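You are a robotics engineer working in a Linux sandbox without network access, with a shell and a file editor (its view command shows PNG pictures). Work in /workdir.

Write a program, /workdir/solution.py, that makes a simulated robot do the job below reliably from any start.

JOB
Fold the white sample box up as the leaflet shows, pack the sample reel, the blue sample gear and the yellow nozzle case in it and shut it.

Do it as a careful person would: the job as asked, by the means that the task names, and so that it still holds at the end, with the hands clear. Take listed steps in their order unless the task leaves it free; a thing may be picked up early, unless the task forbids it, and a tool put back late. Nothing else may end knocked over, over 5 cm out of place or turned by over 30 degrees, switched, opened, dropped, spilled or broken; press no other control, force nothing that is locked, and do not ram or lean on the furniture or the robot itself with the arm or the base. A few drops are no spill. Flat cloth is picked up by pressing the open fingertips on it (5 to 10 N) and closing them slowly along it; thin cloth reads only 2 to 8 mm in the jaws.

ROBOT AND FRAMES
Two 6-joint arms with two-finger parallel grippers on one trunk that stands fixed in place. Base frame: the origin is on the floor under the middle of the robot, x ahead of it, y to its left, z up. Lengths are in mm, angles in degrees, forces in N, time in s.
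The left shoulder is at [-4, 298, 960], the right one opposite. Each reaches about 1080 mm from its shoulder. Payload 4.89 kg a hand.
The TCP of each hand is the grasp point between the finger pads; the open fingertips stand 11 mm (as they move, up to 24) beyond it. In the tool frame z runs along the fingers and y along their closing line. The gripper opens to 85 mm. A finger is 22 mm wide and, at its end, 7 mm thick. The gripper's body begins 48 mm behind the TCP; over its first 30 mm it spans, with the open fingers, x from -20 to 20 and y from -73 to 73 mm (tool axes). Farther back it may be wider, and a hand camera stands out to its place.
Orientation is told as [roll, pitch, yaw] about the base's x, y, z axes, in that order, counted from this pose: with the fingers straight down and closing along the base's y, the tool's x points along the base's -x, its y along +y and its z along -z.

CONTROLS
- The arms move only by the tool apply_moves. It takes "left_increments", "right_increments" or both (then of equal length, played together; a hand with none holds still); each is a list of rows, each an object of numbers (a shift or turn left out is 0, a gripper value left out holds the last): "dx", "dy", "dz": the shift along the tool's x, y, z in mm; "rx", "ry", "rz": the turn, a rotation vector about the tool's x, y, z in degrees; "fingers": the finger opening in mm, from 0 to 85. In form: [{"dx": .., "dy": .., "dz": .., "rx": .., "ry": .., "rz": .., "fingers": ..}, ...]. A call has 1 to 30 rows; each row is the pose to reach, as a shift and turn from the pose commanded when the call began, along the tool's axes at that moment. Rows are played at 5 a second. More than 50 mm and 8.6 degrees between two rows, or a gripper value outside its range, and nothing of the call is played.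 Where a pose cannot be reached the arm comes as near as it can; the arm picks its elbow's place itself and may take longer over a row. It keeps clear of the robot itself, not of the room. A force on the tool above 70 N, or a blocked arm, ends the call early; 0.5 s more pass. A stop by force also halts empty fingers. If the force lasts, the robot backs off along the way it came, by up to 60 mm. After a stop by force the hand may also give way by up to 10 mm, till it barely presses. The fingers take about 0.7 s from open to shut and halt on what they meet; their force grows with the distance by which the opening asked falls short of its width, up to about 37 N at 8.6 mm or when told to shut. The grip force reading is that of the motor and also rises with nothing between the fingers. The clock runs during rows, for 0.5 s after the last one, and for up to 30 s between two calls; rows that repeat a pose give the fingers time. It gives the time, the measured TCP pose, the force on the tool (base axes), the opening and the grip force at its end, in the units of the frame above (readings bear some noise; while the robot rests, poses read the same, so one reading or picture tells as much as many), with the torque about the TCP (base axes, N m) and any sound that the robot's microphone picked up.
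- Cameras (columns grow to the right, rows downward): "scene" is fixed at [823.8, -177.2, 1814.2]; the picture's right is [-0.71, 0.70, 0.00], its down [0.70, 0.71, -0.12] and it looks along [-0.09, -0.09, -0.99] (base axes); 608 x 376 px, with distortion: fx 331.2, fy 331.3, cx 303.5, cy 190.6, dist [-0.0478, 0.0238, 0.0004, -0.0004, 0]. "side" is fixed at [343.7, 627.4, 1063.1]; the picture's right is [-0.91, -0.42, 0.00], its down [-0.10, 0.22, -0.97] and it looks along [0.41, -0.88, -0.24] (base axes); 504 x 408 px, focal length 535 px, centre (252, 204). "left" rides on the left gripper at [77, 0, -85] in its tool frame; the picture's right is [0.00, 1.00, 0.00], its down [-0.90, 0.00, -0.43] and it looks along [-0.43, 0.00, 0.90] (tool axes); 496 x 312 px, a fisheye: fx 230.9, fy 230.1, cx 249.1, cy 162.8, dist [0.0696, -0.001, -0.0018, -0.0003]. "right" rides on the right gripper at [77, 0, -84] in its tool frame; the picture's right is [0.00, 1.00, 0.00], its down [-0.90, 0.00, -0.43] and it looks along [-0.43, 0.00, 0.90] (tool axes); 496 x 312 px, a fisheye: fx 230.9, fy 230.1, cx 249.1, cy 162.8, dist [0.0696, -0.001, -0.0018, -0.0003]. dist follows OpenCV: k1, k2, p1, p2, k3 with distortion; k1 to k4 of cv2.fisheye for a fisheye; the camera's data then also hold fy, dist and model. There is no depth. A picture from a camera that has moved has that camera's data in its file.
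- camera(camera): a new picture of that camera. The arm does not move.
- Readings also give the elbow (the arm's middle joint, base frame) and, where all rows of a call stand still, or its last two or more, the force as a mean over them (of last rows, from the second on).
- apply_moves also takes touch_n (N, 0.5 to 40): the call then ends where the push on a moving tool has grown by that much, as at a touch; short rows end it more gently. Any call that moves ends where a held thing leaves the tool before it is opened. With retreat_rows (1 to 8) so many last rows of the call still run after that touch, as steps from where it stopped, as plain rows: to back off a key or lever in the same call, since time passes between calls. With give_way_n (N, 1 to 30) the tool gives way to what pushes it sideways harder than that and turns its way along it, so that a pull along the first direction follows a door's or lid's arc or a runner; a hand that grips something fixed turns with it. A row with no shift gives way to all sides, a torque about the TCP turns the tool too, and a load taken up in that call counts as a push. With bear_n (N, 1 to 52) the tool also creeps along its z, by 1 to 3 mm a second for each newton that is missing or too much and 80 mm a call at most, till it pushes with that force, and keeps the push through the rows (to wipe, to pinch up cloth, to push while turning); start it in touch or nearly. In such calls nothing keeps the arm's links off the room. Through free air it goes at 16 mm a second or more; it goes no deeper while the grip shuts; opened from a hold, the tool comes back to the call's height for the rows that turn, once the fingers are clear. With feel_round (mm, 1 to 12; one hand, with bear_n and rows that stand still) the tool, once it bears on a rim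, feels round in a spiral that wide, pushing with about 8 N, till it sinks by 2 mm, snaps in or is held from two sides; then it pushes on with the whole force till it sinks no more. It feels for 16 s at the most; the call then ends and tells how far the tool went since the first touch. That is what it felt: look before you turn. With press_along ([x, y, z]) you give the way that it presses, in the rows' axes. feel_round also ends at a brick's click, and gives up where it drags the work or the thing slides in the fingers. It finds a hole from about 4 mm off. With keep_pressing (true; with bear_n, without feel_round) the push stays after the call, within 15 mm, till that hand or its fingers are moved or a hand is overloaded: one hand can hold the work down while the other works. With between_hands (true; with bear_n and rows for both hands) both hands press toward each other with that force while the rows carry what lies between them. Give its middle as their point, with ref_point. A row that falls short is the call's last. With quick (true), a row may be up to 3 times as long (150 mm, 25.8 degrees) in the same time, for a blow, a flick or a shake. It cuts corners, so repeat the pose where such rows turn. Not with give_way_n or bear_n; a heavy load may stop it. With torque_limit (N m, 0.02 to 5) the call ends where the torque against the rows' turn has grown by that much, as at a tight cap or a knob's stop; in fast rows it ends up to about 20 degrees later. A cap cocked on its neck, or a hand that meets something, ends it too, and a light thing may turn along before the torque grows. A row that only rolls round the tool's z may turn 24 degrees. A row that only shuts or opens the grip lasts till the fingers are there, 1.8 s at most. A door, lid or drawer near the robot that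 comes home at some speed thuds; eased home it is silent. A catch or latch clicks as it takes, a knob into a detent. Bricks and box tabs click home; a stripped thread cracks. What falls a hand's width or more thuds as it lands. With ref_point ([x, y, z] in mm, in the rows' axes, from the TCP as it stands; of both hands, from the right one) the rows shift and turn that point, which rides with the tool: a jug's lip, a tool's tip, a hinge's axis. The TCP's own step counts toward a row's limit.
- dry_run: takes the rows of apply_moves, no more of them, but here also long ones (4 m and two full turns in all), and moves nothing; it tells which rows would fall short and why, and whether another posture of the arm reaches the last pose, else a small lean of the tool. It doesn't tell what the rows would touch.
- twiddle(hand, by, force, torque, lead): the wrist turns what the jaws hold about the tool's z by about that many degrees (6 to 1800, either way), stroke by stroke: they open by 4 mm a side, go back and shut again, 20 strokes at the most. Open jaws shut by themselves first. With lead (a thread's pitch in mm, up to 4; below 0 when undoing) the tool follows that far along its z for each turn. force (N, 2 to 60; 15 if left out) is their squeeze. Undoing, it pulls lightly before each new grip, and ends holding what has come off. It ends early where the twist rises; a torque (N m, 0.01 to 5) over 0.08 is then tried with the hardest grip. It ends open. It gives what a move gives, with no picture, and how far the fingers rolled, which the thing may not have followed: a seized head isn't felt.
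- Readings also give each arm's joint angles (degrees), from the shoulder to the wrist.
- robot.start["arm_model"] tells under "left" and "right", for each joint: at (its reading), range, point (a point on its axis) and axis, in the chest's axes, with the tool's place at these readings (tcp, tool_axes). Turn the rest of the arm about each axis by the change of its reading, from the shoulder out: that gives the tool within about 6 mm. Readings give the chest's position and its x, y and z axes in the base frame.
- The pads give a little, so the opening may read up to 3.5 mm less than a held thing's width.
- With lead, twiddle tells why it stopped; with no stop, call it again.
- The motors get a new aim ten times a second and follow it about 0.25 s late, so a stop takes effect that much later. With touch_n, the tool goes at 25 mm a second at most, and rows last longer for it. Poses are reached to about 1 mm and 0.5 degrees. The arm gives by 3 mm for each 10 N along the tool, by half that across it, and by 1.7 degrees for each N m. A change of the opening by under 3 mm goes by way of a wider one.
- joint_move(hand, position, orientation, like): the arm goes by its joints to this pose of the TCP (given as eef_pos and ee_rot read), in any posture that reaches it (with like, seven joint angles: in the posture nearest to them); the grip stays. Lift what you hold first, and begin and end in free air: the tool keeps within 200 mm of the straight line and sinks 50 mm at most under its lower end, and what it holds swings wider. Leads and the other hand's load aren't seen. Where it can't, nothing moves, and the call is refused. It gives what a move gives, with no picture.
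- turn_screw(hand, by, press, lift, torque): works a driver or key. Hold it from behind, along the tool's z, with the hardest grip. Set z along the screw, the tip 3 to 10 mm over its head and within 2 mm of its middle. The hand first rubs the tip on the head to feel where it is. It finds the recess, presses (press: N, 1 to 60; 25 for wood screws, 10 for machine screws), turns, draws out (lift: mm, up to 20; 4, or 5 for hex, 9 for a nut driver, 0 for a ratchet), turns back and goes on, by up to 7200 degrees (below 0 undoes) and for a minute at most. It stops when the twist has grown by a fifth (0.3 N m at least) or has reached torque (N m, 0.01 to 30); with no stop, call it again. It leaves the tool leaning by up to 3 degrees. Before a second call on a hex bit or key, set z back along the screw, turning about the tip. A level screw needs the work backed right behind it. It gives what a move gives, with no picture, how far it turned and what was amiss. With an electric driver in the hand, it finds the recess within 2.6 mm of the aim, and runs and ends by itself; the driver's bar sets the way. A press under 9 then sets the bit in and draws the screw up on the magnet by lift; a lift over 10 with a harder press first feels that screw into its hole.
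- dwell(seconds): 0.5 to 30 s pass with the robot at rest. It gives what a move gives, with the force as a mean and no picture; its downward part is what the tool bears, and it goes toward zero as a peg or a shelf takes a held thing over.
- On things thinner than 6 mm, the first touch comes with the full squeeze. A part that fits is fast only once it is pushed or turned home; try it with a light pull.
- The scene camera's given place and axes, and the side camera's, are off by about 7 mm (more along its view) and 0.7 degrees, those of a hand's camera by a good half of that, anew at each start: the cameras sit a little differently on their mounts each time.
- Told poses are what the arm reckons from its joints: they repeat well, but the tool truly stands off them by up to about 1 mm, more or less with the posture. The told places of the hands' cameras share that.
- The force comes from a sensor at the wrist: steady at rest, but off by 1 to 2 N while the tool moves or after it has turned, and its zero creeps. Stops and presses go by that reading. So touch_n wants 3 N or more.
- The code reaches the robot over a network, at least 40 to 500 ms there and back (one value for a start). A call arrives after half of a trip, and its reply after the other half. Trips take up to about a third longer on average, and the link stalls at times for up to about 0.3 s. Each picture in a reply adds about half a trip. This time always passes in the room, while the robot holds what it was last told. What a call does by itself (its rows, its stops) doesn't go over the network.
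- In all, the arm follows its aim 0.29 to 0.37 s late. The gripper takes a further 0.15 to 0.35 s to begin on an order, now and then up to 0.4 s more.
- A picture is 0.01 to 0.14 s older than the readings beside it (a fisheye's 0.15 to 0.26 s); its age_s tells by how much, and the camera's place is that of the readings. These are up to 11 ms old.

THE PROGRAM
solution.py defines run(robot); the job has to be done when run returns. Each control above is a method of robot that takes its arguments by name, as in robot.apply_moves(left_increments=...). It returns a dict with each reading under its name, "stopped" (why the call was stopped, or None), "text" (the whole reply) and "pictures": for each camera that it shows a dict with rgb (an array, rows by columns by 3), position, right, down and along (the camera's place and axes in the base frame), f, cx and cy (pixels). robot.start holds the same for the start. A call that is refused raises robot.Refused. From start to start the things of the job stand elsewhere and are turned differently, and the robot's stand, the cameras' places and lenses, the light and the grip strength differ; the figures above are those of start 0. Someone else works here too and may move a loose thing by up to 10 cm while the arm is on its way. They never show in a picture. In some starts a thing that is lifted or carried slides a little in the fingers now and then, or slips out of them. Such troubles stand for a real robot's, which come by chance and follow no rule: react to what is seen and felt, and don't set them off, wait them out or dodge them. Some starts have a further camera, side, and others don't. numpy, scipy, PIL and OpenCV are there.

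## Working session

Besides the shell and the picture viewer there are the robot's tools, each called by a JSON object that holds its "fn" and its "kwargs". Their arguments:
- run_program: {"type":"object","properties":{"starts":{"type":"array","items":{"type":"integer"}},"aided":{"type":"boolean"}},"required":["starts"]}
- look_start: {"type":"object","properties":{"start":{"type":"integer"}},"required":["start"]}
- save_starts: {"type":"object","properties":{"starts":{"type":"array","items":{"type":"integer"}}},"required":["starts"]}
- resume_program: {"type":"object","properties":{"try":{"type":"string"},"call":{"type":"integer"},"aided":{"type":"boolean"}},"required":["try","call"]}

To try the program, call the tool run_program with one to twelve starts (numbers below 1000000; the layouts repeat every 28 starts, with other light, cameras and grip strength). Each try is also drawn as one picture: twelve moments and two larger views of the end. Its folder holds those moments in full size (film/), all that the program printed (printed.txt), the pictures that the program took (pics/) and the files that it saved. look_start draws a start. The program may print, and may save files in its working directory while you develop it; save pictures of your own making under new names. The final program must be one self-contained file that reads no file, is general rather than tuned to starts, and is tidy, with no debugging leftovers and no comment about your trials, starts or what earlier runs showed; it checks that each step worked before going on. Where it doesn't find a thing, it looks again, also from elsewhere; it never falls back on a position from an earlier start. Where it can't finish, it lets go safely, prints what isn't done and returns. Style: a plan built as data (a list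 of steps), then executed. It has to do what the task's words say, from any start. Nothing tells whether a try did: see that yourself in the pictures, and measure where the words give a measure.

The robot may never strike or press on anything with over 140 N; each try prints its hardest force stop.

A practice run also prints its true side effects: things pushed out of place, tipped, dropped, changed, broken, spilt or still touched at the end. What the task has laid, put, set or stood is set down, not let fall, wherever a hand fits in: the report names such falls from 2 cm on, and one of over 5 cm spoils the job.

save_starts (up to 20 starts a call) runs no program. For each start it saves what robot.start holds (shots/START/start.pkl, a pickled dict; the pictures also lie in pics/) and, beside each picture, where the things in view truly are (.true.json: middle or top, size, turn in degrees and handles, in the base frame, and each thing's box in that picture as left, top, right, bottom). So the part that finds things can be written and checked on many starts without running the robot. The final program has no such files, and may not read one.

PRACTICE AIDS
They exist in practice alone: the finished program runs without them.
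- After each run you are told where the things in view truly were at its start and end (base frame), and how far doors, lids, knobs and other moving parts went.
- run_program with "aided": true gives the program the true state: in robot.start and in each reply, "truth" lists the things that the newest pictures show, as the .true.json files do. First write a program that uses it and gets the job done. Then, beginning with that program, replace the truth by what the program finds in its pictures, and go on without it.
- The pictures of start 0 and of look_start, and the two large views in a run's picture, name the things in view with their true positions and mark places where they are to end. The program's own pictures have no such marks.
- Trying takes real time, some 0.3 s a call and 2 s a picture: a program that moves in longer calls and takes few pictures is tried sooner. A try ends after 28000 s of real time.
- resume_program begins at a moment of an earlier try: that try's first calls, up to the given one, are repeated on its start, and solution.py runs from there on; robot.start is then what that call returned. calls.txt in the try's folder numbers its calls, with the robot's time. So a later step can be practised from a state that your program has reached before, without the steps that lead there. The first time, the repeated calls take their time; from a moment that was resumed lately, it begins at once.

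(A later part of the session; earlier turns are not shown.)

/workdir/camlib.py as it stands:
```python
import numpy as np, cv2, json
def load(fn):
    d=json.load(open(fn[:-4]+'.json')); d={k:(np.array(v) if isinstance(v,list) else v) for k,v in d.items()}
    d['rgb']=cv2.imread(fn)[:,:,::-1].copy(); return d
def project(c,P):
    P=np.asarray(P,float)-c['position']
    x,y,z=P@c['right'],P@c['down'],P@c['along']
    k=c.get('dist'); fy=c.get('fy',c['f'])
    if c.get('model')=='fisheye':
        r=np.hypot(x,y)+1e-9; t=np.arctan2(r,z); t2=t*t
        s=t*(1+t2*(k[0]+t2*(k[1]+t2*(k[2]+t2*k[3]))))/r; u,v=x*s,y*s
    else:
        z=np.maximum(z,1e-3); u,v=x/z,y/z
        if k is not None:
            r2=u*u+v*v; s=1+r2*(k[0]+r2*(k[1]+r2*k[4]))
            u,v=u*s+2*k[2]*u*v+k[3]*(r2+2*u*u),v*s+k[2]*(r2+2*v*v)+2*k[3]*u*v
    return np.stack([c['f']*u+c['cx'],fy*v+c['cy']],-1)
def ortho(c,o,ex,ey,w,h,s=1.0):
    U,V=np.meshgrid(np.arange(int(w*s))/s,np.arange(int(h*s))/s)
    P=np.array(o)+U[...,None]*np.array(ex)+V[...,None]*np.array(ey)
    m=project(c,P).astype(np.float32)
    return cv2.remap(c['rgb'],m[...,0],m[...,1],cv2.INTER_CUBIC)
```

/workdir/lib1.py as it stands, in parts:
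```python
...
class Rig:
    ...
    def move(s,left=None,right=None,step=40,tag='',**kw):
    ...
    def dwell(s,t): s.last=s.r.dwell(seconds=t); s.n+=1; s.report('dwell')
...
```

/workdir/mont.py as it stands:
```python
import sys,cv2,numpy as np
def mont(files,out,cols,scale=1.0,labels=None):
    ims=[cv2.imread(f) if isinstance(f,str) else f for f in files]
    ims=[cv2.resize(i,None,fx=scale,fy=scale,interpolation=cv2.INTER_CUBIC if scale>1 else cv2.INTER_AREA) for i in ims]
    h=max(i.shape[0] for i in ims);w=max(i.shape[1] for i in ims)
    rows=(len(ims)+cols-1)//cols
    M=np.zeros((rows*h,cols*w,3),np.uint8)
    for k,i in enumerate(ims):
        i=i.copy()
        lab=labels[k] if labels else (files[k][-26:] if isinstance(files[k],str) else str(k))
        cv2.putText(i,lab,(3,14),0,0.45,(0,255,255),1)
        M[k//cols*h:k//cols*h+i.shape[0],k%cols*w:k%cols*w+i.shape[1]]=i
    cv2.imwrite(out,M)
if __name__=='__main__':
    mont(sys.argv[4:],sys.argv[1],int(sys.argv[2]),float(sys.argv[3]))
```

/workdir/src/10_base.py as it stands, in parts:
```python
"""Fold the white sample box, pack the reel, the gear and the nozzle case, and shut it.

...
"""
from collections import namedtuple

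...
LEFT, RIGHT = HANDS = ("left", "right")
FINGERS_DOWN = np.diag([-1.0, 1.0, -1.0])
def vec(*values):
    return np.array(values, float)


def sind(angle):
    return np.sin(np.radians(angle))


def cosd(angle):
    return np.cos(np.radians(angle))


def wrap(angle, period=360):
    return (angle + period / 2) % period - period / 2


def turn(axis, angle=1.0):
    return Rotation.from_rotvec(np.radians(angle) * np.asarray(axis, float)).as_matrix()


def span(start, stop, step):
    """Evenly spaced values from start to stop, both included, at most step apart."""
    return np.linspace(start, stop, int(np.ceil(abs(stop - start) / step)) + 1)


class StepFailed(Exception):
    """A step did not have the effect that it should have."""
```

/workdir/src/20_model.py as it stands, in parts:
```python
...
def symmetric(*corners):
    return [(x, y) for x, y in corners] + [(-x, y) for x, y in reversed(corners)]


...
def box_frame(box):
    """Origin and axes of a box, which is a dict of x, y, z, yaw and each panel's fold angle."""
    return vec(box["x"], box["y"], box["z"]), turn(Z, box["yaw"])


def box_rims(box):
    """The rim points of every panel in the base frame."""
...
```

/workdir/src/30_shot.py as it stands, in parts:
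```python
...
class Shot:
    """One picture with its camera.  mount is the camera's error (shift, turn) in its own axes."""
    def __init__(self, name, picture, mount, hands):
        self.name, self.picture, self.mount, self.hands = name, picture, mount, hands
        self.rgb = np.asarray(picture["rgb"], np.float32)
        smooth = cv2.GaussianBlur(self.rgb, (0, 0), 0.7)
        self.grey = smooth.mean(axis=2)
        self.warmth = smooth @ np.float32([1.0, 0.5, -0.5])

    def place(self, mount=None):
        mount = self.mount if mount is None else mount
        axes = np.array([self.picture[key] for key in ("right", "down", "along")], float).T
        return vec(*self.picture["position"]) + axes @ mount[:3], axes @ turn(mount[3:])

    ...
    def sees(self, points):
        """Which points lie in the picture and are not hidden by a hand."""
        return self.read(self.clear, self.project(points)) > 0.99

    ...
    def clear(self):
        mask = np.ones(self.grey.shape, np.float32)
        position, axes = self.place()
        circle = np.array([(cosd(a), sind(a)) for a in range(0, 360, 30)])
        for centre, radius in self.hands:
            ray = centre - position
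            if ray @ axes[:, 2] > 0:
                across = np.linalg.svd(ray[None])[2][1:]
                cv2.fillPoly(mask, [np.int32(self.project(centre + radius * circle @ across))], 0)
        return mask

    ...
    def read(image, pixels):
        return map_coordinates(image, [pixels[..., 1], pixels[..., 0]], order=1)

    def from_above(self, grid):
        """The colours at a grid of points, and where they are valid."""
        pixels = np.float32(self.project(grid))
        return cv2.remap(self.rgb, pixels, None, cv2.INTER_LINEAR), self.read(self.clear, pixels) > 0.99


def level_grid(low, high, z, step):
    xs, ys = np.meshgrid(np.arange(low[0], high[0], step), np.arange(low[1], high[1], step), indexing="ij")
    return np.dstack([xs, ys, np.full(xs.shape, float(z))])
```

View /workdir/v/a.png

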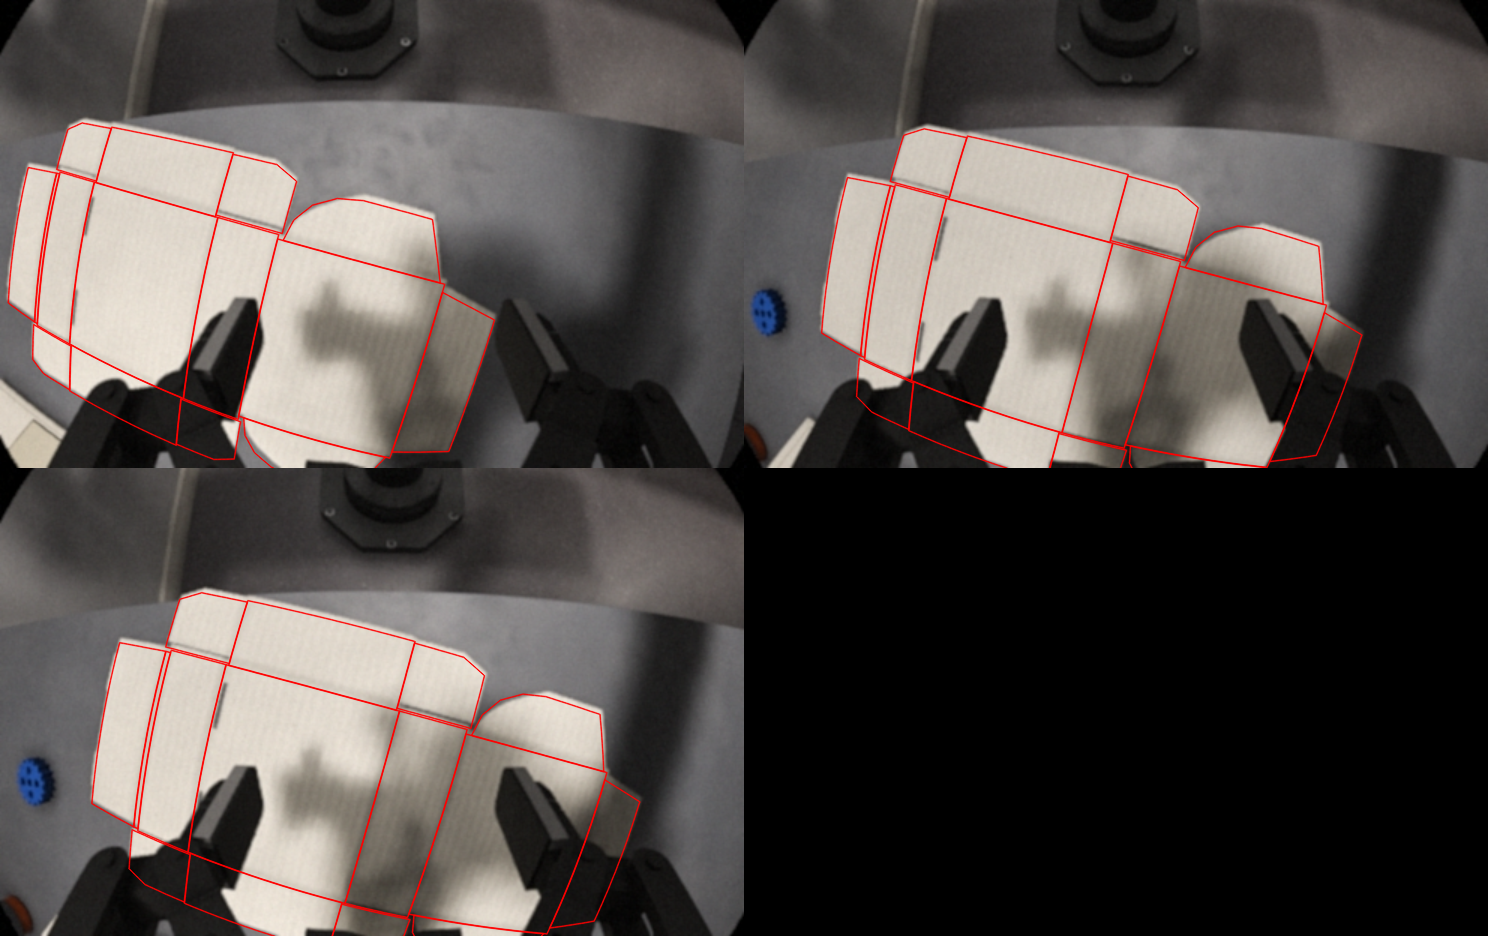

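```bash
cd /workdir; sed -i 's/^from collections import namedtuple/from collections import namedtuple\nfrom functools import cached_property/; /least_squares/d' src/10_base.py
cat >> src/10_base.py <<'E'
def tip_length(opening):
    """How far the fingertips stand beyond the TCP."""
    return np.sqrt(57.5 ** 2 - (min(opening, 85) / 2 - 5.7) ** 2) - 33


def hand_spheres(position, axes, opening):
    """A hand's bulk as (centre, radius) pairs."""
    tip = tip_length(opening)
    spheres = [(0, 0, z, 48) for z in range(-130, -290, -30)] + [(0, 0, -90, 36), (84, 0, -98, 28)]
    for side in (-1, 1):
        spheres += [(0, side * (opening / 2 + 4), tip - back, 14) for back in (5, 15, 25, 35)]
        spheres += [(0, side * (opening / 2 + 16), tip - 52, 22), (0, side * (opening / 4 + 30), -55, 27),
                    (0, side * 45, -78, 28)]
    return [(position + axes @ sphere[:3], sphere[3]) for sphere in spheres]


E
cat > src/40_findbox.py <<'E'
# ---------------------------------------------------------------- finding the box

Outline = namedtuple("Outline", "index pixel normal length offset strength")


def trace_outline(shot, rims, reach):
    """The visible points of the box's outline, each with the card edge found within reach pixels."""
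    loops = [shot.project(rim) for rim in rims]
    cover = np.zeros(shot.grey.shape, np.float32)
    tangents = []
    for loop in loops:
        cv2.fillPoly(cover, [np.int32(np.clip(loop, -9999, 9999) * 16)], 1, shift=4)
        sense = np.sign(cv2.contourArea(np.float32(loop), True))
        tangents.append(sense * (np.roll(loop, -1, axis=0) - np.roll(loop, 1, axis=0)) / 2)
    pixel, tangent = np.concatenate(loops), np.concatenate(tangents)
    length = np.linalg.norm(tangent, axis=1) + 1e-9
    normal = tangent[:, ::-1] * (1, -1) / length[:, None]
    on_outline = (shot.read(cover, pixel + 2.5 * normal) < 0.1) & (shot.read(cover, pixel + 5 * normal) < 0.1)
    index = np.flatnonzero(on_outline & shot.sees(np.concatenate(rims)))
    pixel, normal = pixel[index], normal[index]

    offsets = np.arange(-reach - 1.5, reach + 1.6, 0.25)
    profile = shot.read(shot.warmth, pixel[:, None] + offsets[:, None] * normal[:, None])
    inner, outer = profile[:, :-12], profile[:, 12:]
    best = np.arange(len(index)), np.argmax(inner - outer, axis=1)
    contrast = (inner - outer)[best] / ((inner + outer)[best] + 20)
    return Outline(index, pixel, normal, length[index], offsets[6:-6][best[1]], np.clip(contrast / 0.08 - 0.3, 0, 1))


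def outline_support(box, shots):
    """Lengths in pixels of the outline that the pictures confirm, and of all that they should show."""
    rims = box_rims(box)
    outlines = [trace_outline(shot, rims, 1.5) for shot in shots]
    return sum(line.length @ line.strength for line in outlines), sum(line.length.sum() for line in outlines)


def fit_box(box, shots, slack, calibrate=False):
    """Lay the box's outline on the card edges.  slack says which values may change, and about how much.

    With calibrate the cameras' mounts are corrected as well, in place.
    """
    mounts = {shot.name: shot.mount for shot in shots} if calibrate else {}
    prior = np.r_[[box[key] for key in slack], np.zeros(6 * len(mounts))]
    values = np.concatenate([prior[:len(slack)], *mounts.values()])
    stiffness = np.r_[list(slack.values()), [5, 5, 5, 0.5, 0.5, 0.5] * len(mounts)] ** -2.0

    def unpack(numbers):
        return {**box, **dict(zip(slack, numbers))}, dict(zip(mounts, numbers[len(slack):].reshape(-1, 6)))

    def misfit(numbers, outlines):
        trial, trial_mounts = unpack(numbers)
        points = np.concatenate(box_rims(trial))
        return np.concatenate([
            ((shot.project(points[line.index], trial_mounts.get(shot.name)) - line.pixel) * line.normal).sum(axis=1)
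            - line.offset for shot, line in zip(shots, outlines)])

    for reach in (14, 10, 6, 4, 3, 3):
        rims = box_rims(box)
        outlines = [trace_outline(shot, rims, reach) for shot in shots]
        strength = np.concatenate([line.strength for line in outlines])
        error = misfit(values, outlines)
        slope = np.array([misfit(values + nudge, outlines) - error for nudge in 0.01 * np.eye(len(values))]) / 0.01
        change = np.zeros(len(values))
        for tolerance in np.geomspace(reach, reach / 4, 8):
            weighted = slope * 0.5 * strength / (1 + ((error + change @ slope) / tolerance) ** 2)
            change = -np.linalg.solve(weighted @ slope.T + np.diag(stiffness),
                                      weighted @ error + stiffness * (values - prior))
        values = values + change
        box, corrected = unpack(values)
        for name, mount in corrected.items():
            mounts[name][:] = mount
    return box


def likeliest_angle(box, shots, panel):
    """The fold angle of one panel that explains the pictures best."""
    def score(angle):
        confirmed, expected = outline_support({**box, panel: angle}, shots)
        return confirmed - 0.5 * expected - 0.05 * abs(angle - box[panel])
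    return max(np.arange(-30.0, 130, 3), key=score)


def search_box(box, shot, heights):
    """The box put where its plan view matches a picture best, on a table at one of these heights."""
    step, radius = 5, 66
    rims = box_rims({**box, "x": 0, "y": 0, "yaw": 0})
    patterns = {}
    for yaw in range(-180, 180, 4):
        cover = np.zeros((2 * radius + 1,) * 2, np.float32)
        for rim in rims:
            cv2.fillPoly(cover, [np.int32(((rim @ turn(Z, yaw).T)[:, 1::-1] / step + radius) * 16)], 1, shift=4)
        patterns[yaw] = np.dstack(np.gradient(gaussian_filter(cover, 0.7)))
    best_score, best = -np.inf, box
    for z in heights:
        grid = level_grid((0, -800), (1350, 800), z, step)
        colours, valid = shot.from_above(grid)
        slope = np.dstack(np.gradient(gaussian_filter(np.log(colours[..., 0] + 10), 1)))
        slope /= np.maximum(np.linalg.norm(slope, axis=2, keepdims=True), 0.1)
        slope[gaussian_filter(np.float32(valid), 1) < 0.99] = 0
        for yaw, pattern in patterns.items():
            _, score, _, (column, row) = cv2.minMaxLoc(cv2.matchTemplate(slope, pattern, cv2.TM_CCORR))
            if score > best_score:
                best_score, best = score, {**box, **dict(zip("xyz", grid[row + radius, column + radius])), "yaw": yaw}
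    return best


def find_table_edge(box, shots):
    """The x of the table's front edge: the long straight step in brightness that all pictures agree on."""
    grid = level_grid((box["x"] - 400, -450), (box["x"] - 20, 450), box["z"], 2)
    votes = np.zeros(len(grid))
    for shot in shots:
        colours, valid = shot.from_above(grid)
        slope = np.gradient(gaussian_filter(np.log(colours.mean(axis=2) + 10), (0.7, 6)), axis=0)
        usable = gaussian_filter(np.float32(valid), (2, 6)) > 0.99
        share = (np.minimum(np.abs(slope) / 0.04, 1) ** 2 * usable).sum(axis=1) / (usable.sum(axis=1) + 50)
        votes += np.log(gaussian_filter(share, 1.5) + 0.15)
    return grid[np.argmax(votes), 0, 0]


E
cat > devlib.py <<'E'
import pickle,json,sys,time,glob,os
for f in sorted(glob.glob('/workdir/src/*.py')): exec(compile(open(f).read(),f,'exec'))
from camlib import load
from mont import mont
def spheres_of(d):
    return [s for h in HANDS for s in hand_spheres(vec(*d[h+'_eef_pos']),Rotation.from_euler('xyz',d[h+'_ee_rot'],degrees=True).as_matrix()@FINGERS_DOWN,d[h+'_width'])]
def start_shots(s):
    d=pickle.load(open(f'/workdir/shots/{s}/start.pkl','rb')); T={}
    for f in glob.glob(f'/workdir/shots/{s}/pics/*.true.json'): T.update({t['name']:t for t in json.load(open(f))['things']})
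    return {n:Shot(n,p,np.zeros(6),spheres_of(d)) for n,p in d['pictures'].items()},T
def draw(s,box,k=1.,reach=1.5):
    im=s.rgb[:,:,::-1].copy(); im[...,0]+=60*(1-s.clear); im=cv2.resize(np.uint8(im.clip(0,255)),None,fx=k,fy=k)
    o=trace_outline(s,box_rims(box),reach)
    for p,w in zip(o.pixel,o.strength): cv2.circle(im,tuple(np.int32((p+.5)*k*8-4).tolist()),8,(0,int(255*w),int(255*(1-w))),-1,cv2.LINE_AA,3)
    return im
E
cat > t2.py <<'E'
from devlib import *
ims=[]
for s in range(28):
    S,T=start_shots(s); t=time.time()
    b=search_box(dict(FLAT,z=0),S['scene'],span(615,890,25)); t1=time.time()-t
    b=fit_box(b,[S['scene']],dict(x=20,y=20,z=30,yaw=5)); tr=T['white sample box']
    e=lambda b:np.round([b['x']-tr['centre'][0],b['y']-tr['centre'][1],b['z']-740,wrap(b['yaw']-tr['yaw'])],1)
    sh=[S[k] for k in('scene','left','right')]; su=outline_support(b,sh[:1])
    b2=fit_box(b,sh,dict(x=20,y=20,z=30,yaw=5),True)
    print(s,e(b),np.round(su),e(b2),np.round(outline_support(b2,sh)),[round(find_table_edge(b2,x)) for x in (sh,sh[:1],sh[1:2],sh[2:])],round(t1,1),round(time.time()-t,1))
    if s in(1,4,12,25): ims+=[draw(x,b2)[:312,:496] for x in sh]
mont(ims,'v/a.png',3,1,['']*len(ims))
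E
python3 t2.py
```

```text
0 [12.9 22.7  1.9 -0.1] [437. 437.] [-1.4  4.1  1.6 -0.1] [1346. 1346.] [603, 605, 603, 601] 3.8 4.0
1 [ 4.4  7.5 -2.8  0.6] [422. 424.] [ 0.6 -1.3 -4.2  0.2] [1544. 1547.] [506, 398, 504, 484] 3.8 3.9
2 [4.5 4.1 5.8 0.1] [587. 587.] [-1.1 -1.6 -1.5  0.4] [1528. 1534.] [552, 554, 552, 552] 3.7 3.9
3 [-1.7  5.1  0.7 -0.4] [472. 472.] [-6.2  1.2 -1.2 -0.1] [1179. 1181.] [599, 599, 597, 597] 3.7 3.9
4 [  1.  -13.5 -13.    0.6] [459. 459.] [-1.2  1.  -6.3  0.5] [1476. 1477.] [502, 502, 504, 502] 3.8 3.9
5 [2.1 2.4 9.7 0.1] [577. 577.] [ 0.9 -0.4  0.5 -0.2] [1630. 1631.] [455, 453, 457, 455] 3.8 4.0
6 [ -9.1   9.7 -17.4   0. ] [402. 402.] [-3.9  2.2 -6.7 -0.2] [1391. 1391.] [451, 451, 451, 451] 3.8 4.0
7 [ 0.4  6.4 16.5  0.3] [356. 356.] [-3.5  6.7  9.4  0.5] [1317. 1326.] [498, 498, 498, 490] 3.8 3.9
8 [-6.2 14.3  3.8  0.1] [415. 415.] [-4.1 -3.8 -0.2 -0.3] [1442. 1442.] [452, 450, 452, 450] 3.8 4.0
9 [ 5.2  3.  10.6 -0.7] [382. 382.] [-1.8 -0.3  5.9 -0.3] [1298. 1304.] [551, 553, 551, 551] 3.7 3.9
10 [  0.2 -15.8  -5.2  -0.3] [362. 362.] [ 0.3 -4.5 -6.3 -0.2] [1523. 1541.] [405, 149, 405, 403] 3.8 4.0
11 [-8.3  5.7 -0.6  0.2] [435. 443.] [-0.9 -0.  -0.6 -0. ] [1601. 1608.] [505, 503, 505, 501] 3.9 4.1
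12 [ 12.6   1.2 -13.1  -0.9] [357. 357.] [ 1.2  0.4 -8.  -0.5] [1367. 1367.] [455, 455, 457, 455] 4.0 4.1
13 [-4.9 -3.5 -7.   0.8] [378. 378.] [-2.  -1.7 -0.4  0.3] [1085. 1085.] [502, 504, 502, 500] 3.9 4.1
14 [-8.6  8.5  3.8  0.6] [458. 458.] [-5.6  1.1  2.9  0.7] [1181. 1184.] [548, 550, 548, 546] 3.9 4.1
15 [11.  17.9 20.9  1.3] [592. 593.] [-0.3  6.5  7.8  0.8] [1322. 1325.] [553, 557, 551, 553] 3.9 4.1
16 [-8.1  8.9  4.9  0.3] [359. 359.] [-3.8  1.   6.4 -0.5] [1448. 1448.] [451, 451, 451, 449] 4.0 4.1
17 [-3.2  5.7  1.3  1.3] [536. 536.] [-1.5  0.   1.6  0.7] [1165. 1165.] [603, 605, 601, 603] 3.9 4.1
18 [ 3.  -6.5 -7.1 -0. ] [534. 534.] [ 1.9 -0.2 -2.4 -0.2] [1528. 1528.] [405, 405, 407, 405] 4.0 4.1
19 [ 2.3 -7.9 12.  -0.6] [429. 448.] [ 1.7 -1.4  3.5 -0.8] [1516. 1537.] [407, 407, 407, 407] 4.1 4.2
20 [-12.8   3.5  -7.8  -0.3] [554. 556.] [-1.5  0.8 -7.7 -0.5] [1453. 1454.] [603, 603, 603, 589] 4.0 4.2
21 [-5.4 -7.4  7.7 -0. ] [564. 564.] [-4.9 -4.1  4.1  0.3] [1363. 1363.] [550, 550, 550, 550] 4.1 4.2
22 [-2.2  7.5  5.1  0.3] [418. 418.] [-0.7  1.6  0.4 -0.1] [1672. 1673.] [404, 404, 404, 404] 4.1 4.3
23 [ 0.8  4.5 -3.6 -0.8] [375. 378.] [-1.7 -0.8  0.1 -0.7] [1388. 1397.] [404, 404, 404, 404] 4.0 4.2
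24 [18.7 -6.5 -5.9  0.7] [600. 600.] [ 0.4 -0.4 -3.1  0.3] [1300. 1300.] [604, 606, 602, 604] 4.4 4.6
25 [ 8.3 -8.6 -5.  -0.1] [437. 440.] [-3.6 -0.5 -1.5  0.1] [1654. 1659.] [401, 401, 401, 401] 4.5 4.7
26 [-4.8 20.5  7.8 -0.6] [428. 428.] [-3.6  4.1 -1.9 -0.2] [1270. 1274.] [451, 451, 451, 451] 4.5 4.7
27 [ -1.8  -1.2 -14.5   0.7] [469. 469.] [-0.1  1.6 -3.6  0.6] [1438. 1447.] [553, 555, 555, 551] 4.6 4.8
```

View /workdir/v/a.png

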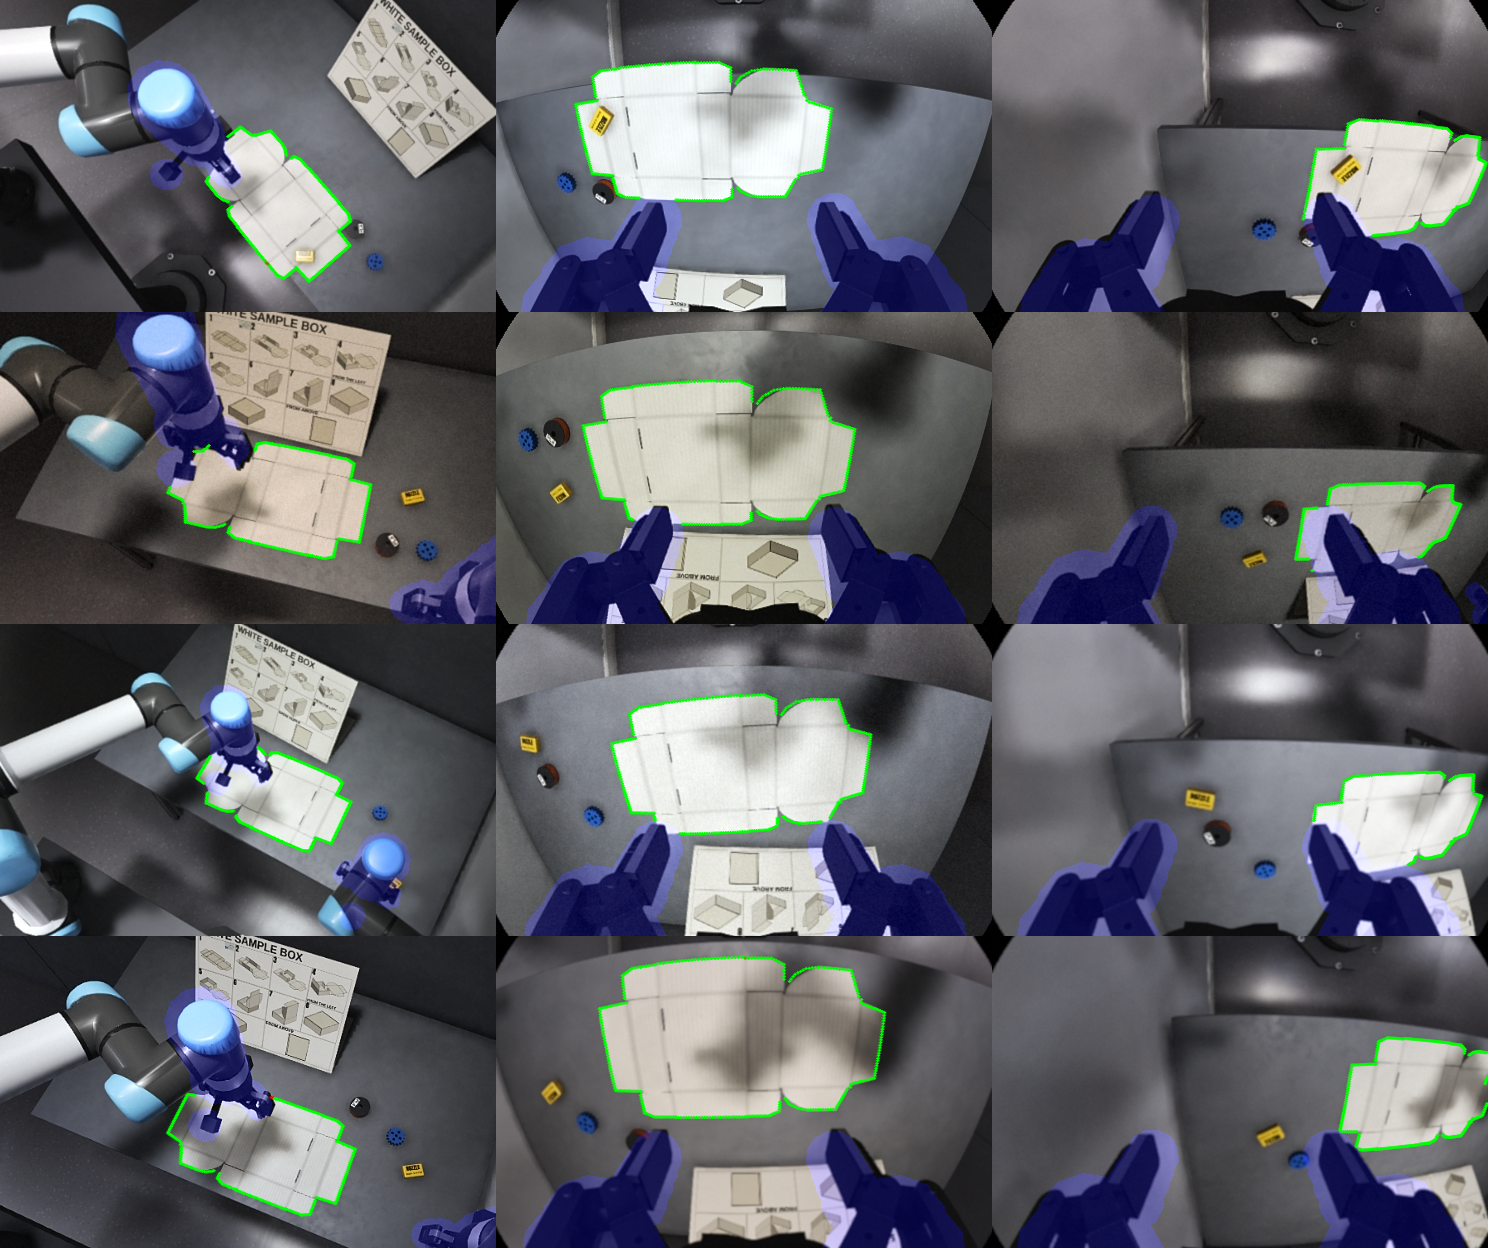

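```bash
cd /workdir
cat > src/50_arms.py <<'E'
# ---------------------------------------------------------------- the arms

Pose = namedtuple("Pose", "position axes opening")


class Arms:
    """Plays paths of TCP poses (base frame) and keeps track of what the robot was last told."""

    def __init__(self, robot):
        self.robot = robot
        self.reading = robot.start
        self.aim = {hand: self.measured(hand) for hand in HANDS}
        self.mounts = {}
        self.clicks = 0

    def measured(self, hand):
        axes = Rotation.from_euler("xyz", self.reading[hand + "_ee_rot"], degrees=True).as_matrix() @ FINGERS_DOWN
        return Pose(vec(*self.reading[hand + "_eef_pos"]), axes, np.clip(self.reading[hand + "_width"], 0, 85))

    def force(self, hand):
        return vec(*self.reading[hand + "_force"])

    def note(self, reply):
        self.reading = reply
        self.clicks += str(reply.get("heard", "")).count("click")

    def wait(self, seconds):
        self.note(self.robot.dwell(seconds=seconds))

    def shoot(self, *cameras):
        self.wait(0.5)
        hands = [sphere for hand in HANDS for sphere in hand_spheres(*self.measured(hand))]
        return [Shot(name, self.robot.camera(camera=name)["pictures"][name],
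                     self.mounts.setdefault(name, np.zeros(6)), hands) for name in cameras]

    def rows(self, paths, step):
        """The paths cut into rows that the robot accepts."""
        rows, last = [], self.aim
        for goals in zip(*paths.values()):
            goals = dict(zip(paths, goals))
            shifts = {hand: goal.position - last[hand].position for hand, goal in goals.items()}
            turns = {hand: rotation_vector(last[hand].axes.T @ goal.axes) for hand, goal in goals.items()}
            count = 1 + int(max(max(np.linalg.norm(shifts[hand]) / step, np.linalg.norm(turns[hand]) / 8)
                                for hand in goals))
            for share in np.arange(1, count + 1) / count:
                rows.append({hand: Pose(last[hand].position + share * shifts[hand],
                                        last[hand].axes @ turn(turns[hand], share), goal.opening)
                             for hand, goal in goals.items()})
            last = goals
        return rows

    def increment(self, hand, pose):
        start = self.aim[hand]
        numbers = np.r_[(pose.position - start.position) @ start.axes,
                        rotation_vector(start.axes.T @ pose.axes), pose.opening]
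        return dict(zip(("dx", "dy", "dz", "rx", "ry", "rz", "fingers"), map(float, numbers)))

    def play(self, paths, step=40, carrying=False, **options):
        """Move the hands along their paths together.  Tells whether a touch ended the move."""
        rows, interruptions = self.rows(paths, step), 0
        while rows:
            batch, start = rows[:30], dict(self.aim)
            increments = {hand + "_increments": [self.increment(hand, row[hand]) for row in batch] for hand in paths}
            try:
                self.note(self.robot.apply_moves(**increments, **options))
            except self.robot.Refused as refusal:
                raise StepFailed(f"the move was refused ({refusal})")
            self.aim.update(batch[-1])
            reason = self.reading["stopped"] or ("out of reach" if "out of reach" in self.reading["text"] else "")
            if not reason:
                rows = rows[30:]
                continue
            number = re.search(r"row (\d+)", reason)
            reached = min(int(number.group(1)), len(batch)) - 1 if number else 0
            for hand in paths:
                self.aim[hand] = self.measured(hand)._replace(opening=batch[reached][hand].opening)
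            if "touch_n" in options and "as much as was asked" in reason:
                for hand, pose in batch[reached].items():
                    way = unit(batch[-1][hand].position - start[hand].position)
                    shortfall = (pose.position - self.aim[hand].position) @ way
                    self.aim[hand] = pose._replace(position=pose.position - shortfall * way)
                return True
            interruptions += 1
            if carrying or "left the tool" not in reason or interruptions > 6:
                raise StepFailed(reason)
            rows = rows[reached:]
        return False

    def go(self, hand, *poses, **options):
        return self.play({hand: poses}, **options)

    def shift(self, hand, by, **options):
        return self.go(hand, self.aim[hand]._replace(position=self.aim[hand].position + by), **options)

    def grip(self, hand, opening):
        """Set the fingers and return the opening that they reach."""
        self.go(hand, *[self.aim[hand]._replace(opening=opening)] * 3)
        return self.measured(hand).opening

    def press(self, hand, force, *poses, **options):
        """Push straight down with this force, on the spot and then along the poses."""
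        down = (-Z @ self.aim[hand].axes).tolist()
        self.go(hand, *[self.aim[hand]] * 6, *poses, bear_n=force, press_along=down, **options)

    def settle(self, hand):
        """In free air: draw the record of the hand's aim toward its measured pose."""
        aim, measured = self.aim[hand], self.measured(hand)
        gap = measured.position - aim.position
        share = 1.0 if np.linalg.norm(gap) > 2.5 else 0.4
        self.aim[hand] = Pose(aim.position + share * gap,
                              aim.axes @ turn(rotation_vector(aim.axes.T @ measured.axes), share), aim.opening)


E
python3 - <<'E'
s=open('/workdir/src/10_base.py').read()
s=s.replace('from collections','import re\nfrom collections',1)
s=s.replace('def span(','''def rotation_vector(matrix):
    return Rotation.from_matrix(matrix).as_rotvec(degrees=True)


def unit(vector):
    return vector / (np.linalg.norm(vector) + 1e-9)


def span(''',1)
s=s.replace('def tip_length','''def attitude(yaw=0, toward=Y, lean=0):
    """Tool axes: fingers down, turned by yaw, then with the wrist leaned toward a direction."""
    return turn(np.cross(Z, toward), lean) @ turn(Z, yaw) @ FINGERS_DOWN


def tip_length''',1)
open('/workdir/src/10_base.py','w').write(s)
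E
cat > src/60_job.py <<'E'
# ---------------------------------------------------------------- the work place

Hold = namedtuple("Hold", "hand y axes watch_y")
UPRIGHT = attitude()
OTHER = {LEFT: RIGHT, RIGHT: LEFT}
ASIDE = {LEFT: 400, RIGHT: -280}     # where along the box a hand waits
VIEW_HEIGHT = 190
EDGE_TO_BOX = 100                    # the near side and wing stand out over the table's edge
WORK_Y = 75                          # both arms reach all of the box here
CORNER = 11                          # half the width of a fingertip


class Job:
    """What is known of the box, the table and the samples, and the moves that all steps share."""

    def __init__(self, robot):
        self.arms = Arms(robot)
        self.box = None
        self.edge = None
        self.holding = None
        self.samples = {}

    def to_base(self, point):
        origin, axes = box_frame(self.box)
        return origin + axes @ point

    def to_box(self, point):
        origin, axes = box_frame(self.box)
        return (point - origin) @ axes

    def pose(self, point, axes=UPRIGHT, opening=0, at=(0, 0)):
        """The pose that puts the spot at (tool x, y) of the fingertips on a point of the box frame."""
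        axes = box_frame(self.box)[1] @ axes
        return Pose(self.to_base(point) - axes @ (*at, tip_length(opening)), axes, opening)

    def tip(self, hand, at=(0, 0)):
        position, axes, opening = self.arms.measured(hand)
        return self.to_box(position + axes @ (*at, tip_length(opening)))

    def rise(self, hand, height, **options):
        if self.tip(hand)[2] < height - 5:
            self.arms.shift(hand, (height - self.tip(hand)[2]) * Z, step=25, **options)
        self.arms.settle(hand)

    def travel(self, hand, pose, height=100, **options):
        """Go to a pose in free air, with the fingertips at least this high on the way."""
        self.rise(hand, height, **options)
        lack = height - self.to_box(pose.position + pose.axes[:, 2] * tip_length(pose.opening))[2]
        self.arms.go(hand, pose._replace(position=pose.position + max(lack, 0) * Z), pose, **options)
        self.arms.settle(hand)

    def stand_by(self, hand, y=None):
        self.travel(hand, self.pose((0, ASIDE[hand] if y is None else y, VIEW_HEIGHT)))

    def match_box(self, guess, shots, panels):
        """The box as the pictures show it, starting from a guess; None if they do not bear that out."""
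        def slack(box):
            return {"x": 10, "y": 10, "yaw": 3, **{name: 3 for name in FLAT if box[name]}}
        box = fit_box(guess, shots, slack(guess))
        if panels:
            for panel in panels:
                box[panel] = likeliest_angle(box, shots, panel)
            box = fit_box({**guess, **{key: box[key] for key in ("x", "y", "yaw", *panels)}}, shots, slack(box))
        return box if well_seen(box, shots) else None

    def look(self, hand, y, *panels):
        """Measure from above where the box lies and how far these panels are folded."""
        self.stand_by(hand, y)
        shots = self.arms.shoot(hand)
        box = self.match_box(self.box, shots, panels)
        if box is None:
            for shot in self.arms.shoot("scene") + shots:
                guess = fit_box(search_box(self.box, shot, [self.box["z"]]), [shot], {"x": 20, "y": 20, "yaw": 5})
                box = box or self.match_box(guess, shots, panels)
        if box is None:
            raise StepFailed("the box does not look as it should")
        self.box = box

    def confirm(self, hand, y, panel, angle, tolerance):
        self.box[panel] = angle
        self.look(hand, y, panel)
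        if abs(self.box[panel] - angle) > tolerance:
            raise StepFailed(f"the {panel} stands at {self.box[panel]:.0f} degrees instead of about {angle}")

    def let_go(self):
        if self.holding:
            self.arms.shift(self.holding.hand, 35 * Z)
            hand, self.holding = self.holding.hand, None
            self.arms.settle(hand)
            self.stand_by(hand)

    def hold(self, hold):
        """See that the box is pinned to the table in this way.  Returns the free hand."""
        hand, free = hold.hand, OTHER[hold.hand]
        if self.holding is hold and self.arms.force(hand)[2] > 15:
            return free
        self.let_go()
        self.stand_by(free)
        self.travel(hand, self.pose((0, hold.y, 85), hold.axes))
        self.look(free, hold.watch_y)
        self.arms.go(hand, self.pose((0, hold.y, 75), hold.axes))
        self.arms.shift(hand, -85 * Z, step=5, touch_n=4)
        if self.tip(hand)[2] > 12:
            raise StepFailed("the holding hand met something above the card")
        self.arms.press(hand, 30, keep_pressing=True)
        self.holding = hold
        self.look(free, hold.watch_y)
        if np.linalg.norm(self.tip(hand)[:2] - (0, hold.y)) > 10:
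            raise StepFailed("the box is not held at the right spot")
        return free


E
cat >> src/40_findbox.py <<'E'
def well_seen(box, shots):
    confirmed, expected = outline_support(box, shots)
    return confirmed > max(0.75 * expected, 200)


E
cat > src/70_prepare.py <<'E'
# ---------------------------------------------------------------- steps: getting ready

def find_blank(job):
    """Find the flat blank and the table's edge, from other places if need be."""
    arms = job.arms
    slack = {"x": 20, "y": 20, "z": 30, "yaw": 5}
    for spread in (0, 150, 150):
        if spread:
            arms.shift(LEFT, vec(0, spread, 30))
        shots = arms.shoot("scene", *HANDS)
        for shot in shots:
            box = fit_box(search_box({**FLAT, "z": 0}, shot, span(615, 890, 25)), [shot], slack)
            if well_seen(box, [shot]):
                job.box = fit_box(box, shots, slack, calibrate=True)
                job.edge = find_table_edge(job.box, shots)
                return
    raise StepFailed("the flat box is nowhere to be seen")


def work_place(job):
    return {**job.box, "x": job.edge + EDGE_TO_BOX, "y": WORK_Y, "yaw": 0.0}


def at_work_place(job):
    box, goal = job.box, work_place(job)
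    return abs(box["x"] - goal["x"]) < 8 and abs(box["y"] - goal["y"]) < 25 and abs(wrap(box["yaw"])) < 2


def slide_way(job):
    """Where the blank's middle goes on the way to the work place, and how far it has turned there."""
    start, twist = job.to_base(BLANK_MIDDLE), -wrap(job.box["yaw"])
    end = box_frame(work_place(job))[0] + BLANK_MIDDLE
    pivot = end - X * (20 if abs(twist) > 45 else 0)
    return [(start, 0), (pivot, 0), (pivot, twist / 2), (pivot, twist), (end, twist)]


def slide_blank(job):
    """Press the open fingers on the blank and slide it to the work place."""
    arms = job.arms
    job.stand_by(LEFT)
    job.look(RIGHT, BLANK_MIDDLE[1])
    if abs(job.box["z"]) < 0: pass


BLANK_MIDDLE = vec(0, 55, 0)
E
```

```text
(no output)
```

```bash
cd /workdir; cat > t3.py <<'E'
from devlib import *
rows=[]
for cam in('right','left','scene'):
  ims=[]
  for s in range(28):
    S,T=start_shots(s); c=vec(*T['sample reel']['centre'])
    im,v=S[cam].from_above(level_grid(c-56,c+56,749,1)); ims.append(np.uint8(im[:,:,::-1]))
  rows+=[np.hstack(ims[:14]),np.hstack(ims[14:])]
cv2.imwrite('v/a.png',np.vstack(rows))
E
python3 t3.py
```

```text
(no output)
```

View /workdir/v/a.png

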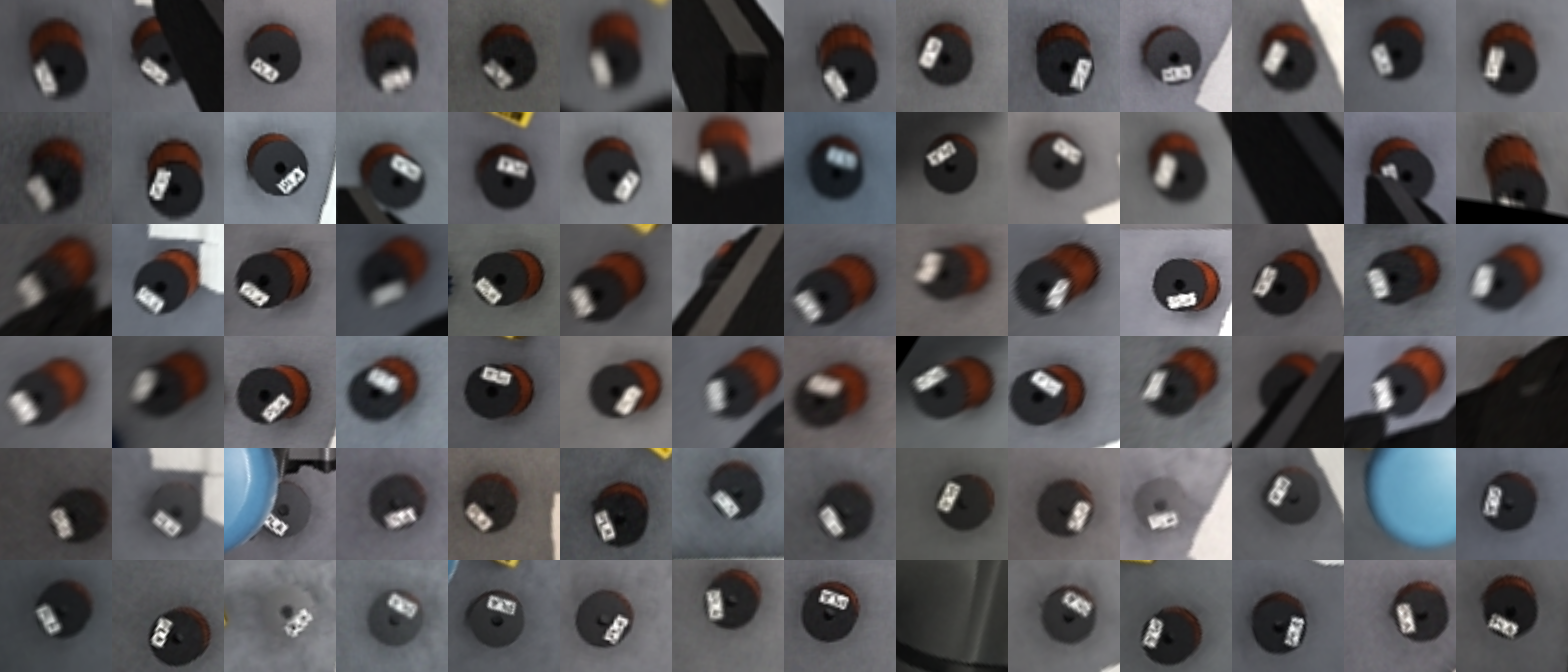

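```bash
cd /workdir; cat > src/45_finditems.py <<'E'
# ---------------------------------------------------------------- finding the samples

Sample = namedtuple("Sample", "name colour length width height round")
Sighting = namedtuple("Sighting", "centre yaw score")
REEL = Sample("reel", "red", 54, 54, 18, True)
GEAR = Sample("gear", "blue", 48, 48, 16, True)
CASE = Sample("nozzle case", "yellow", 50, 32, 17, False)
SAMPLES = (REEL, GEAR, CASE)


def colour_share(shot, grid, colour):
    """How clearly, from 0 to 1, each point of the grid has this colour."""
    colours, valid = shot.from_above(grid)
    red, green, blue = np.moveaxis(colours / shot.tint, -1, 0)
    reddish, yellowish = (red - green) / (red + green + 20), (green - blue) / (green + blue + 20)
    measure = {"red": reddish - 0.4 * np.abs(yellowish), "blue": -yellowish - 0.08,
               "yellow": yellowish - np.abs(reddish) - 0.04}[colour]
    return np.clip((measure - 0.03) / 0.08, 0, 1).astype(np.float32) * valid


def coloured_shape(sample, yaw, slant, radius=60):
    """The coloured part of a sample, laid on the level of its middle by a view with this slant."""
    if sample.round:
        rim = sample.width / 2 * np.array([(cosd(a), sind(a)) for a in range(0, 360, 10)])
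    else:
        rim = np.array(symmetric((1, -1), (1, 1))) * (sample.length / 2, sample.width / 2) @ turn(Z, yaw)[:2, :2].T
    top, bottom = (np.int32((rim + sign * slant * sample.height / 2 + radius)[:, ::-1] * 16) for sign in (1, -1))
    shape = np.zeros((2 * radius + 1,) * 2, np.float32)
    cv2.fillConvexPoly(shape, cv2.convexHull(np.r_[top, bottom]), 1, shift=4)
    if sample is REEL:    # only the winding under its black flange is red
        cv2.fillConvexPoly(shape, top, 0, shift=4)
    return gaussian_filter(shape, 1)


def spot_sample(sample, shot, table_z, low, high):
    """The best match for a sample within a rectangle of the table, or None."""
    level, camera = table_z + sample.height / 2, shot.place()[0]
    grid = level_grid(low, high, level, 2.5)
    share = colour_share(shot, grid, sample.colour)
    _, _, blobs, middles = cv2.connectedComponentsWithStats(np.uint8(gaussian_filter(share, 1) > 0.4))
    best = None
    for blob in 1 + np.argsort(-blobs[1:, cv2.CC_STAT_AREA])[:4]:
        middle = grid[int(middles[blob, 1]), int(middles[blob, 0])]
        slant = (middle - camera)[:2] / (camera[2] - level)
        if blobs[blob, cv2.CC_STAT_AREA] < 12 or np.linalg.norm(slant) > 2.5:
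            continue
        patch = level_grid(middle - 95, middle + 95, level, 1)
        share = colour_share(shot, patch, sample.colour)
        for yaw in [0] if sample.round else range(-90, 90, 3):
            match = cv2.matchTemplate(share, coloured_shape(sample, yaw, slant), cv2.TM_CCORR_NORMED)
            _, score, _, (column, row) = cv2.minMaxLoc(match)
            if score > (best.score if best else 0.6):
                best = Sighting(patch[row + 60, column + 60], yaw, score)
    return best


E
python3 - <<'E'
s=open('/workdir/src/30_shot.py').read()
s=s.replace('''        self.grey = smooth.mean(axis=2)
''','''        self.tint = np.median(((smooth + 1) / (smooth.mean(axis=2, keepdims=True) + 1))[smooth[..., 1] > 35], axis=0)
''').replace('self.grey.shape','self.warmth.shape')
open('/workdir/src/30_shot.py','w').write(s)
E
sed -i 's/shot.grey.shape/shot.warmth.shape/' src/40_findbox.py
cat > t3.py <<'E'
from devlib import *
for s in range(28):
    S,T=start_shots(s); o=[]
    for sm,n in zip(SAMPLES,('sample reel','blue sample gear','yellow nozzle case')):
        c=vec(*T[n]['centre'])
        for cam in('right','left','scene'):
            r=spot_sample(sm,S[cam],740,(380,-650),(1200,600))
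            o.append('    -    ' if r is None else f"{np.linalg.norm(r.centre-c):4.0f}/{r.score:.2f}"+('' if sm.round else f"/{wrap(r.yaw-T[n]['yaw'],180):.0f}"))
        o.append('|')
    print(f'{s:2}',*o)
E
time python3 t3.py
```

```text
 0    5/0.96    6/0.70   24/0.79 |     -        3/0.93   25/0.94 |    2/0.99/1    5/0.98/1   26/0.95/4 |
 1     -        4/0.95     -     |    6/0.91    2/0.94   11/0.95 |    5/0.95/-3    6/0.97/-3    9/0.80/0 |
 2    6/0.87    8/0.96     -     |    6/0.91    8/0.96    6/0.95 |   13/0.95/1     -        9/0.98/1 |
 3    2/0.94    8/0.91    4/0.74 |    5/0.93    9/0.94    4/0.95 |    4/0.97/-3    8/0.99/-3    4/0.97/3 |
 4    4/0.89    4/0.96   14/0.89 |    4/0.93    3/0.94   14/0.94 |    6/0.97/4    6/0.97/-2   14/0.99/1 |
 5    2/0.91   12/0.92   13/0.86 |    3/0.92   16/0.95    8/0.95 |    2/0.97/-1   13/0.99/2   11/0.99/2 |
 6     -         -       15/0.71 |   11/0.94    4/0.94   15/0.95 |    8/0.98/1    4/0.98/1   11/0.98/1 |
 7   11/0.97   11/0.94     -     |   11/0.95   10/0.97    7/0.97 |    6/0.68/-83    9/0.98/-2    4/0.96/4 |
 8    7/0.90    9/0.92   12/0.81 |    5/0.93    8/0.91   15/0.95 |    4/0.97/1   10/0.95/-2   16/0.97/1 |
 9    2/0.95    8/0.96    6/0.73 |     -        6/0.93    6/0.89 |     -        7/0.98/2    5/0.96/5 |
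10    4/0.87    9/0.95     -     |    6/0.86    8/0.91   16/0.94 |    4/0.96/2   11/0.97/-1   17/0.98/-1 |
11    3/0.92    5/0.95     -     |    1/0.94    4/0.94   10/0.95 |    2/0.99/-1    5/0.98/2    9/0.97/-4 |
12    6/0.92    6/0.95     -     |   10/0.89    6/0.92    6/0.93 |    4/0.97/0    3/0.98/0     -     |
13    5/0.93    7/0.92    4/0.81 |    7/0.93   10/0.92    3/0.95 |    2/0.97/-2    7/0.97/-2    6/0.98/1 |
14    7/0.91   10/0.92    8/0.75 |    7/0.95   10/0.94   10/0.95 |   14/0.99/2     -       11/0.98/2 |
15   13/0.97    7/0.92   23/0.86 |   15/0.95    7/0.92   26/0.96 |   13/0.99/0    7/0.98/3   23/0.99/0 |
16    4/0.93    8/0.96     -     |    7/0.74   11/0.95    9/0.95 |    6/0.98/1   11/0.99/1    7/0.95/1 |
17    8/0.83   11/0.95     -     |     -       11/0.94    6/0.95 |   10/0.98/0   15/0.96/-6    6/0.97/0 |
18   10/0.94    6/0.95     -     |   12/0.92    8/0.94    7/0.93 |   10/0.99/0    8/0.99/-3   11/0.78/45 |
19    5/0.91    8/0.95     -     |    4/0.93    8/0.91   10/0.95 |    6/0.98/-1   10/0.95/-4   15/0.98/-1 |
20   11/0.92   16/0.80   15/0.82 |    7/0.89   13/0.90   16/0.93 |    6/0.97/1   14/0.97/-5   14/0.98/-2 |
21    4/0.88   11/0.95   11/0.89 |    4/0.92   12/0.94   10/0.96 |    4/0.99/1   15/0.99/1     -     |
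22    4/0.87    5/0.96     -     |    5/0.90    3/0.93    8/0.91 |   12/0.76/31    3/0.98/-2   11/0.97/-2 |
23    9/0.86   17/0.97     -     |   10/0.89   13/0.95    6/0.91 |    9/0.99/0   24/0.98/3    5/0.97/0 |
24    2/0.89    9/0.94   22/0.91 |     -        7/0.93   20/0.94 |    4/0.98/-2    7/0.98/4   22/0.99/1 |
25     -         -       12/0.86 |    2/0.79    4/0.93   11/0.94 |    3/0.97/4    6/0.98/1   12/0.99/-2 |
26    4/0.72   10/0.93   21/0.84 |    4/0.91    8/0.92   21/0.93 |    4/0.97/-1   11/0.96/-4   21/0.98/2 |
27   12/0.95     -        7/0.88 |   10/0.95    7/0.95    6/0.93 |    3/0.99/-2    8/0.72/19    4/0.98/1 |
real	0m13.254s
user	0m12.436s
sys	0m0.712s
```

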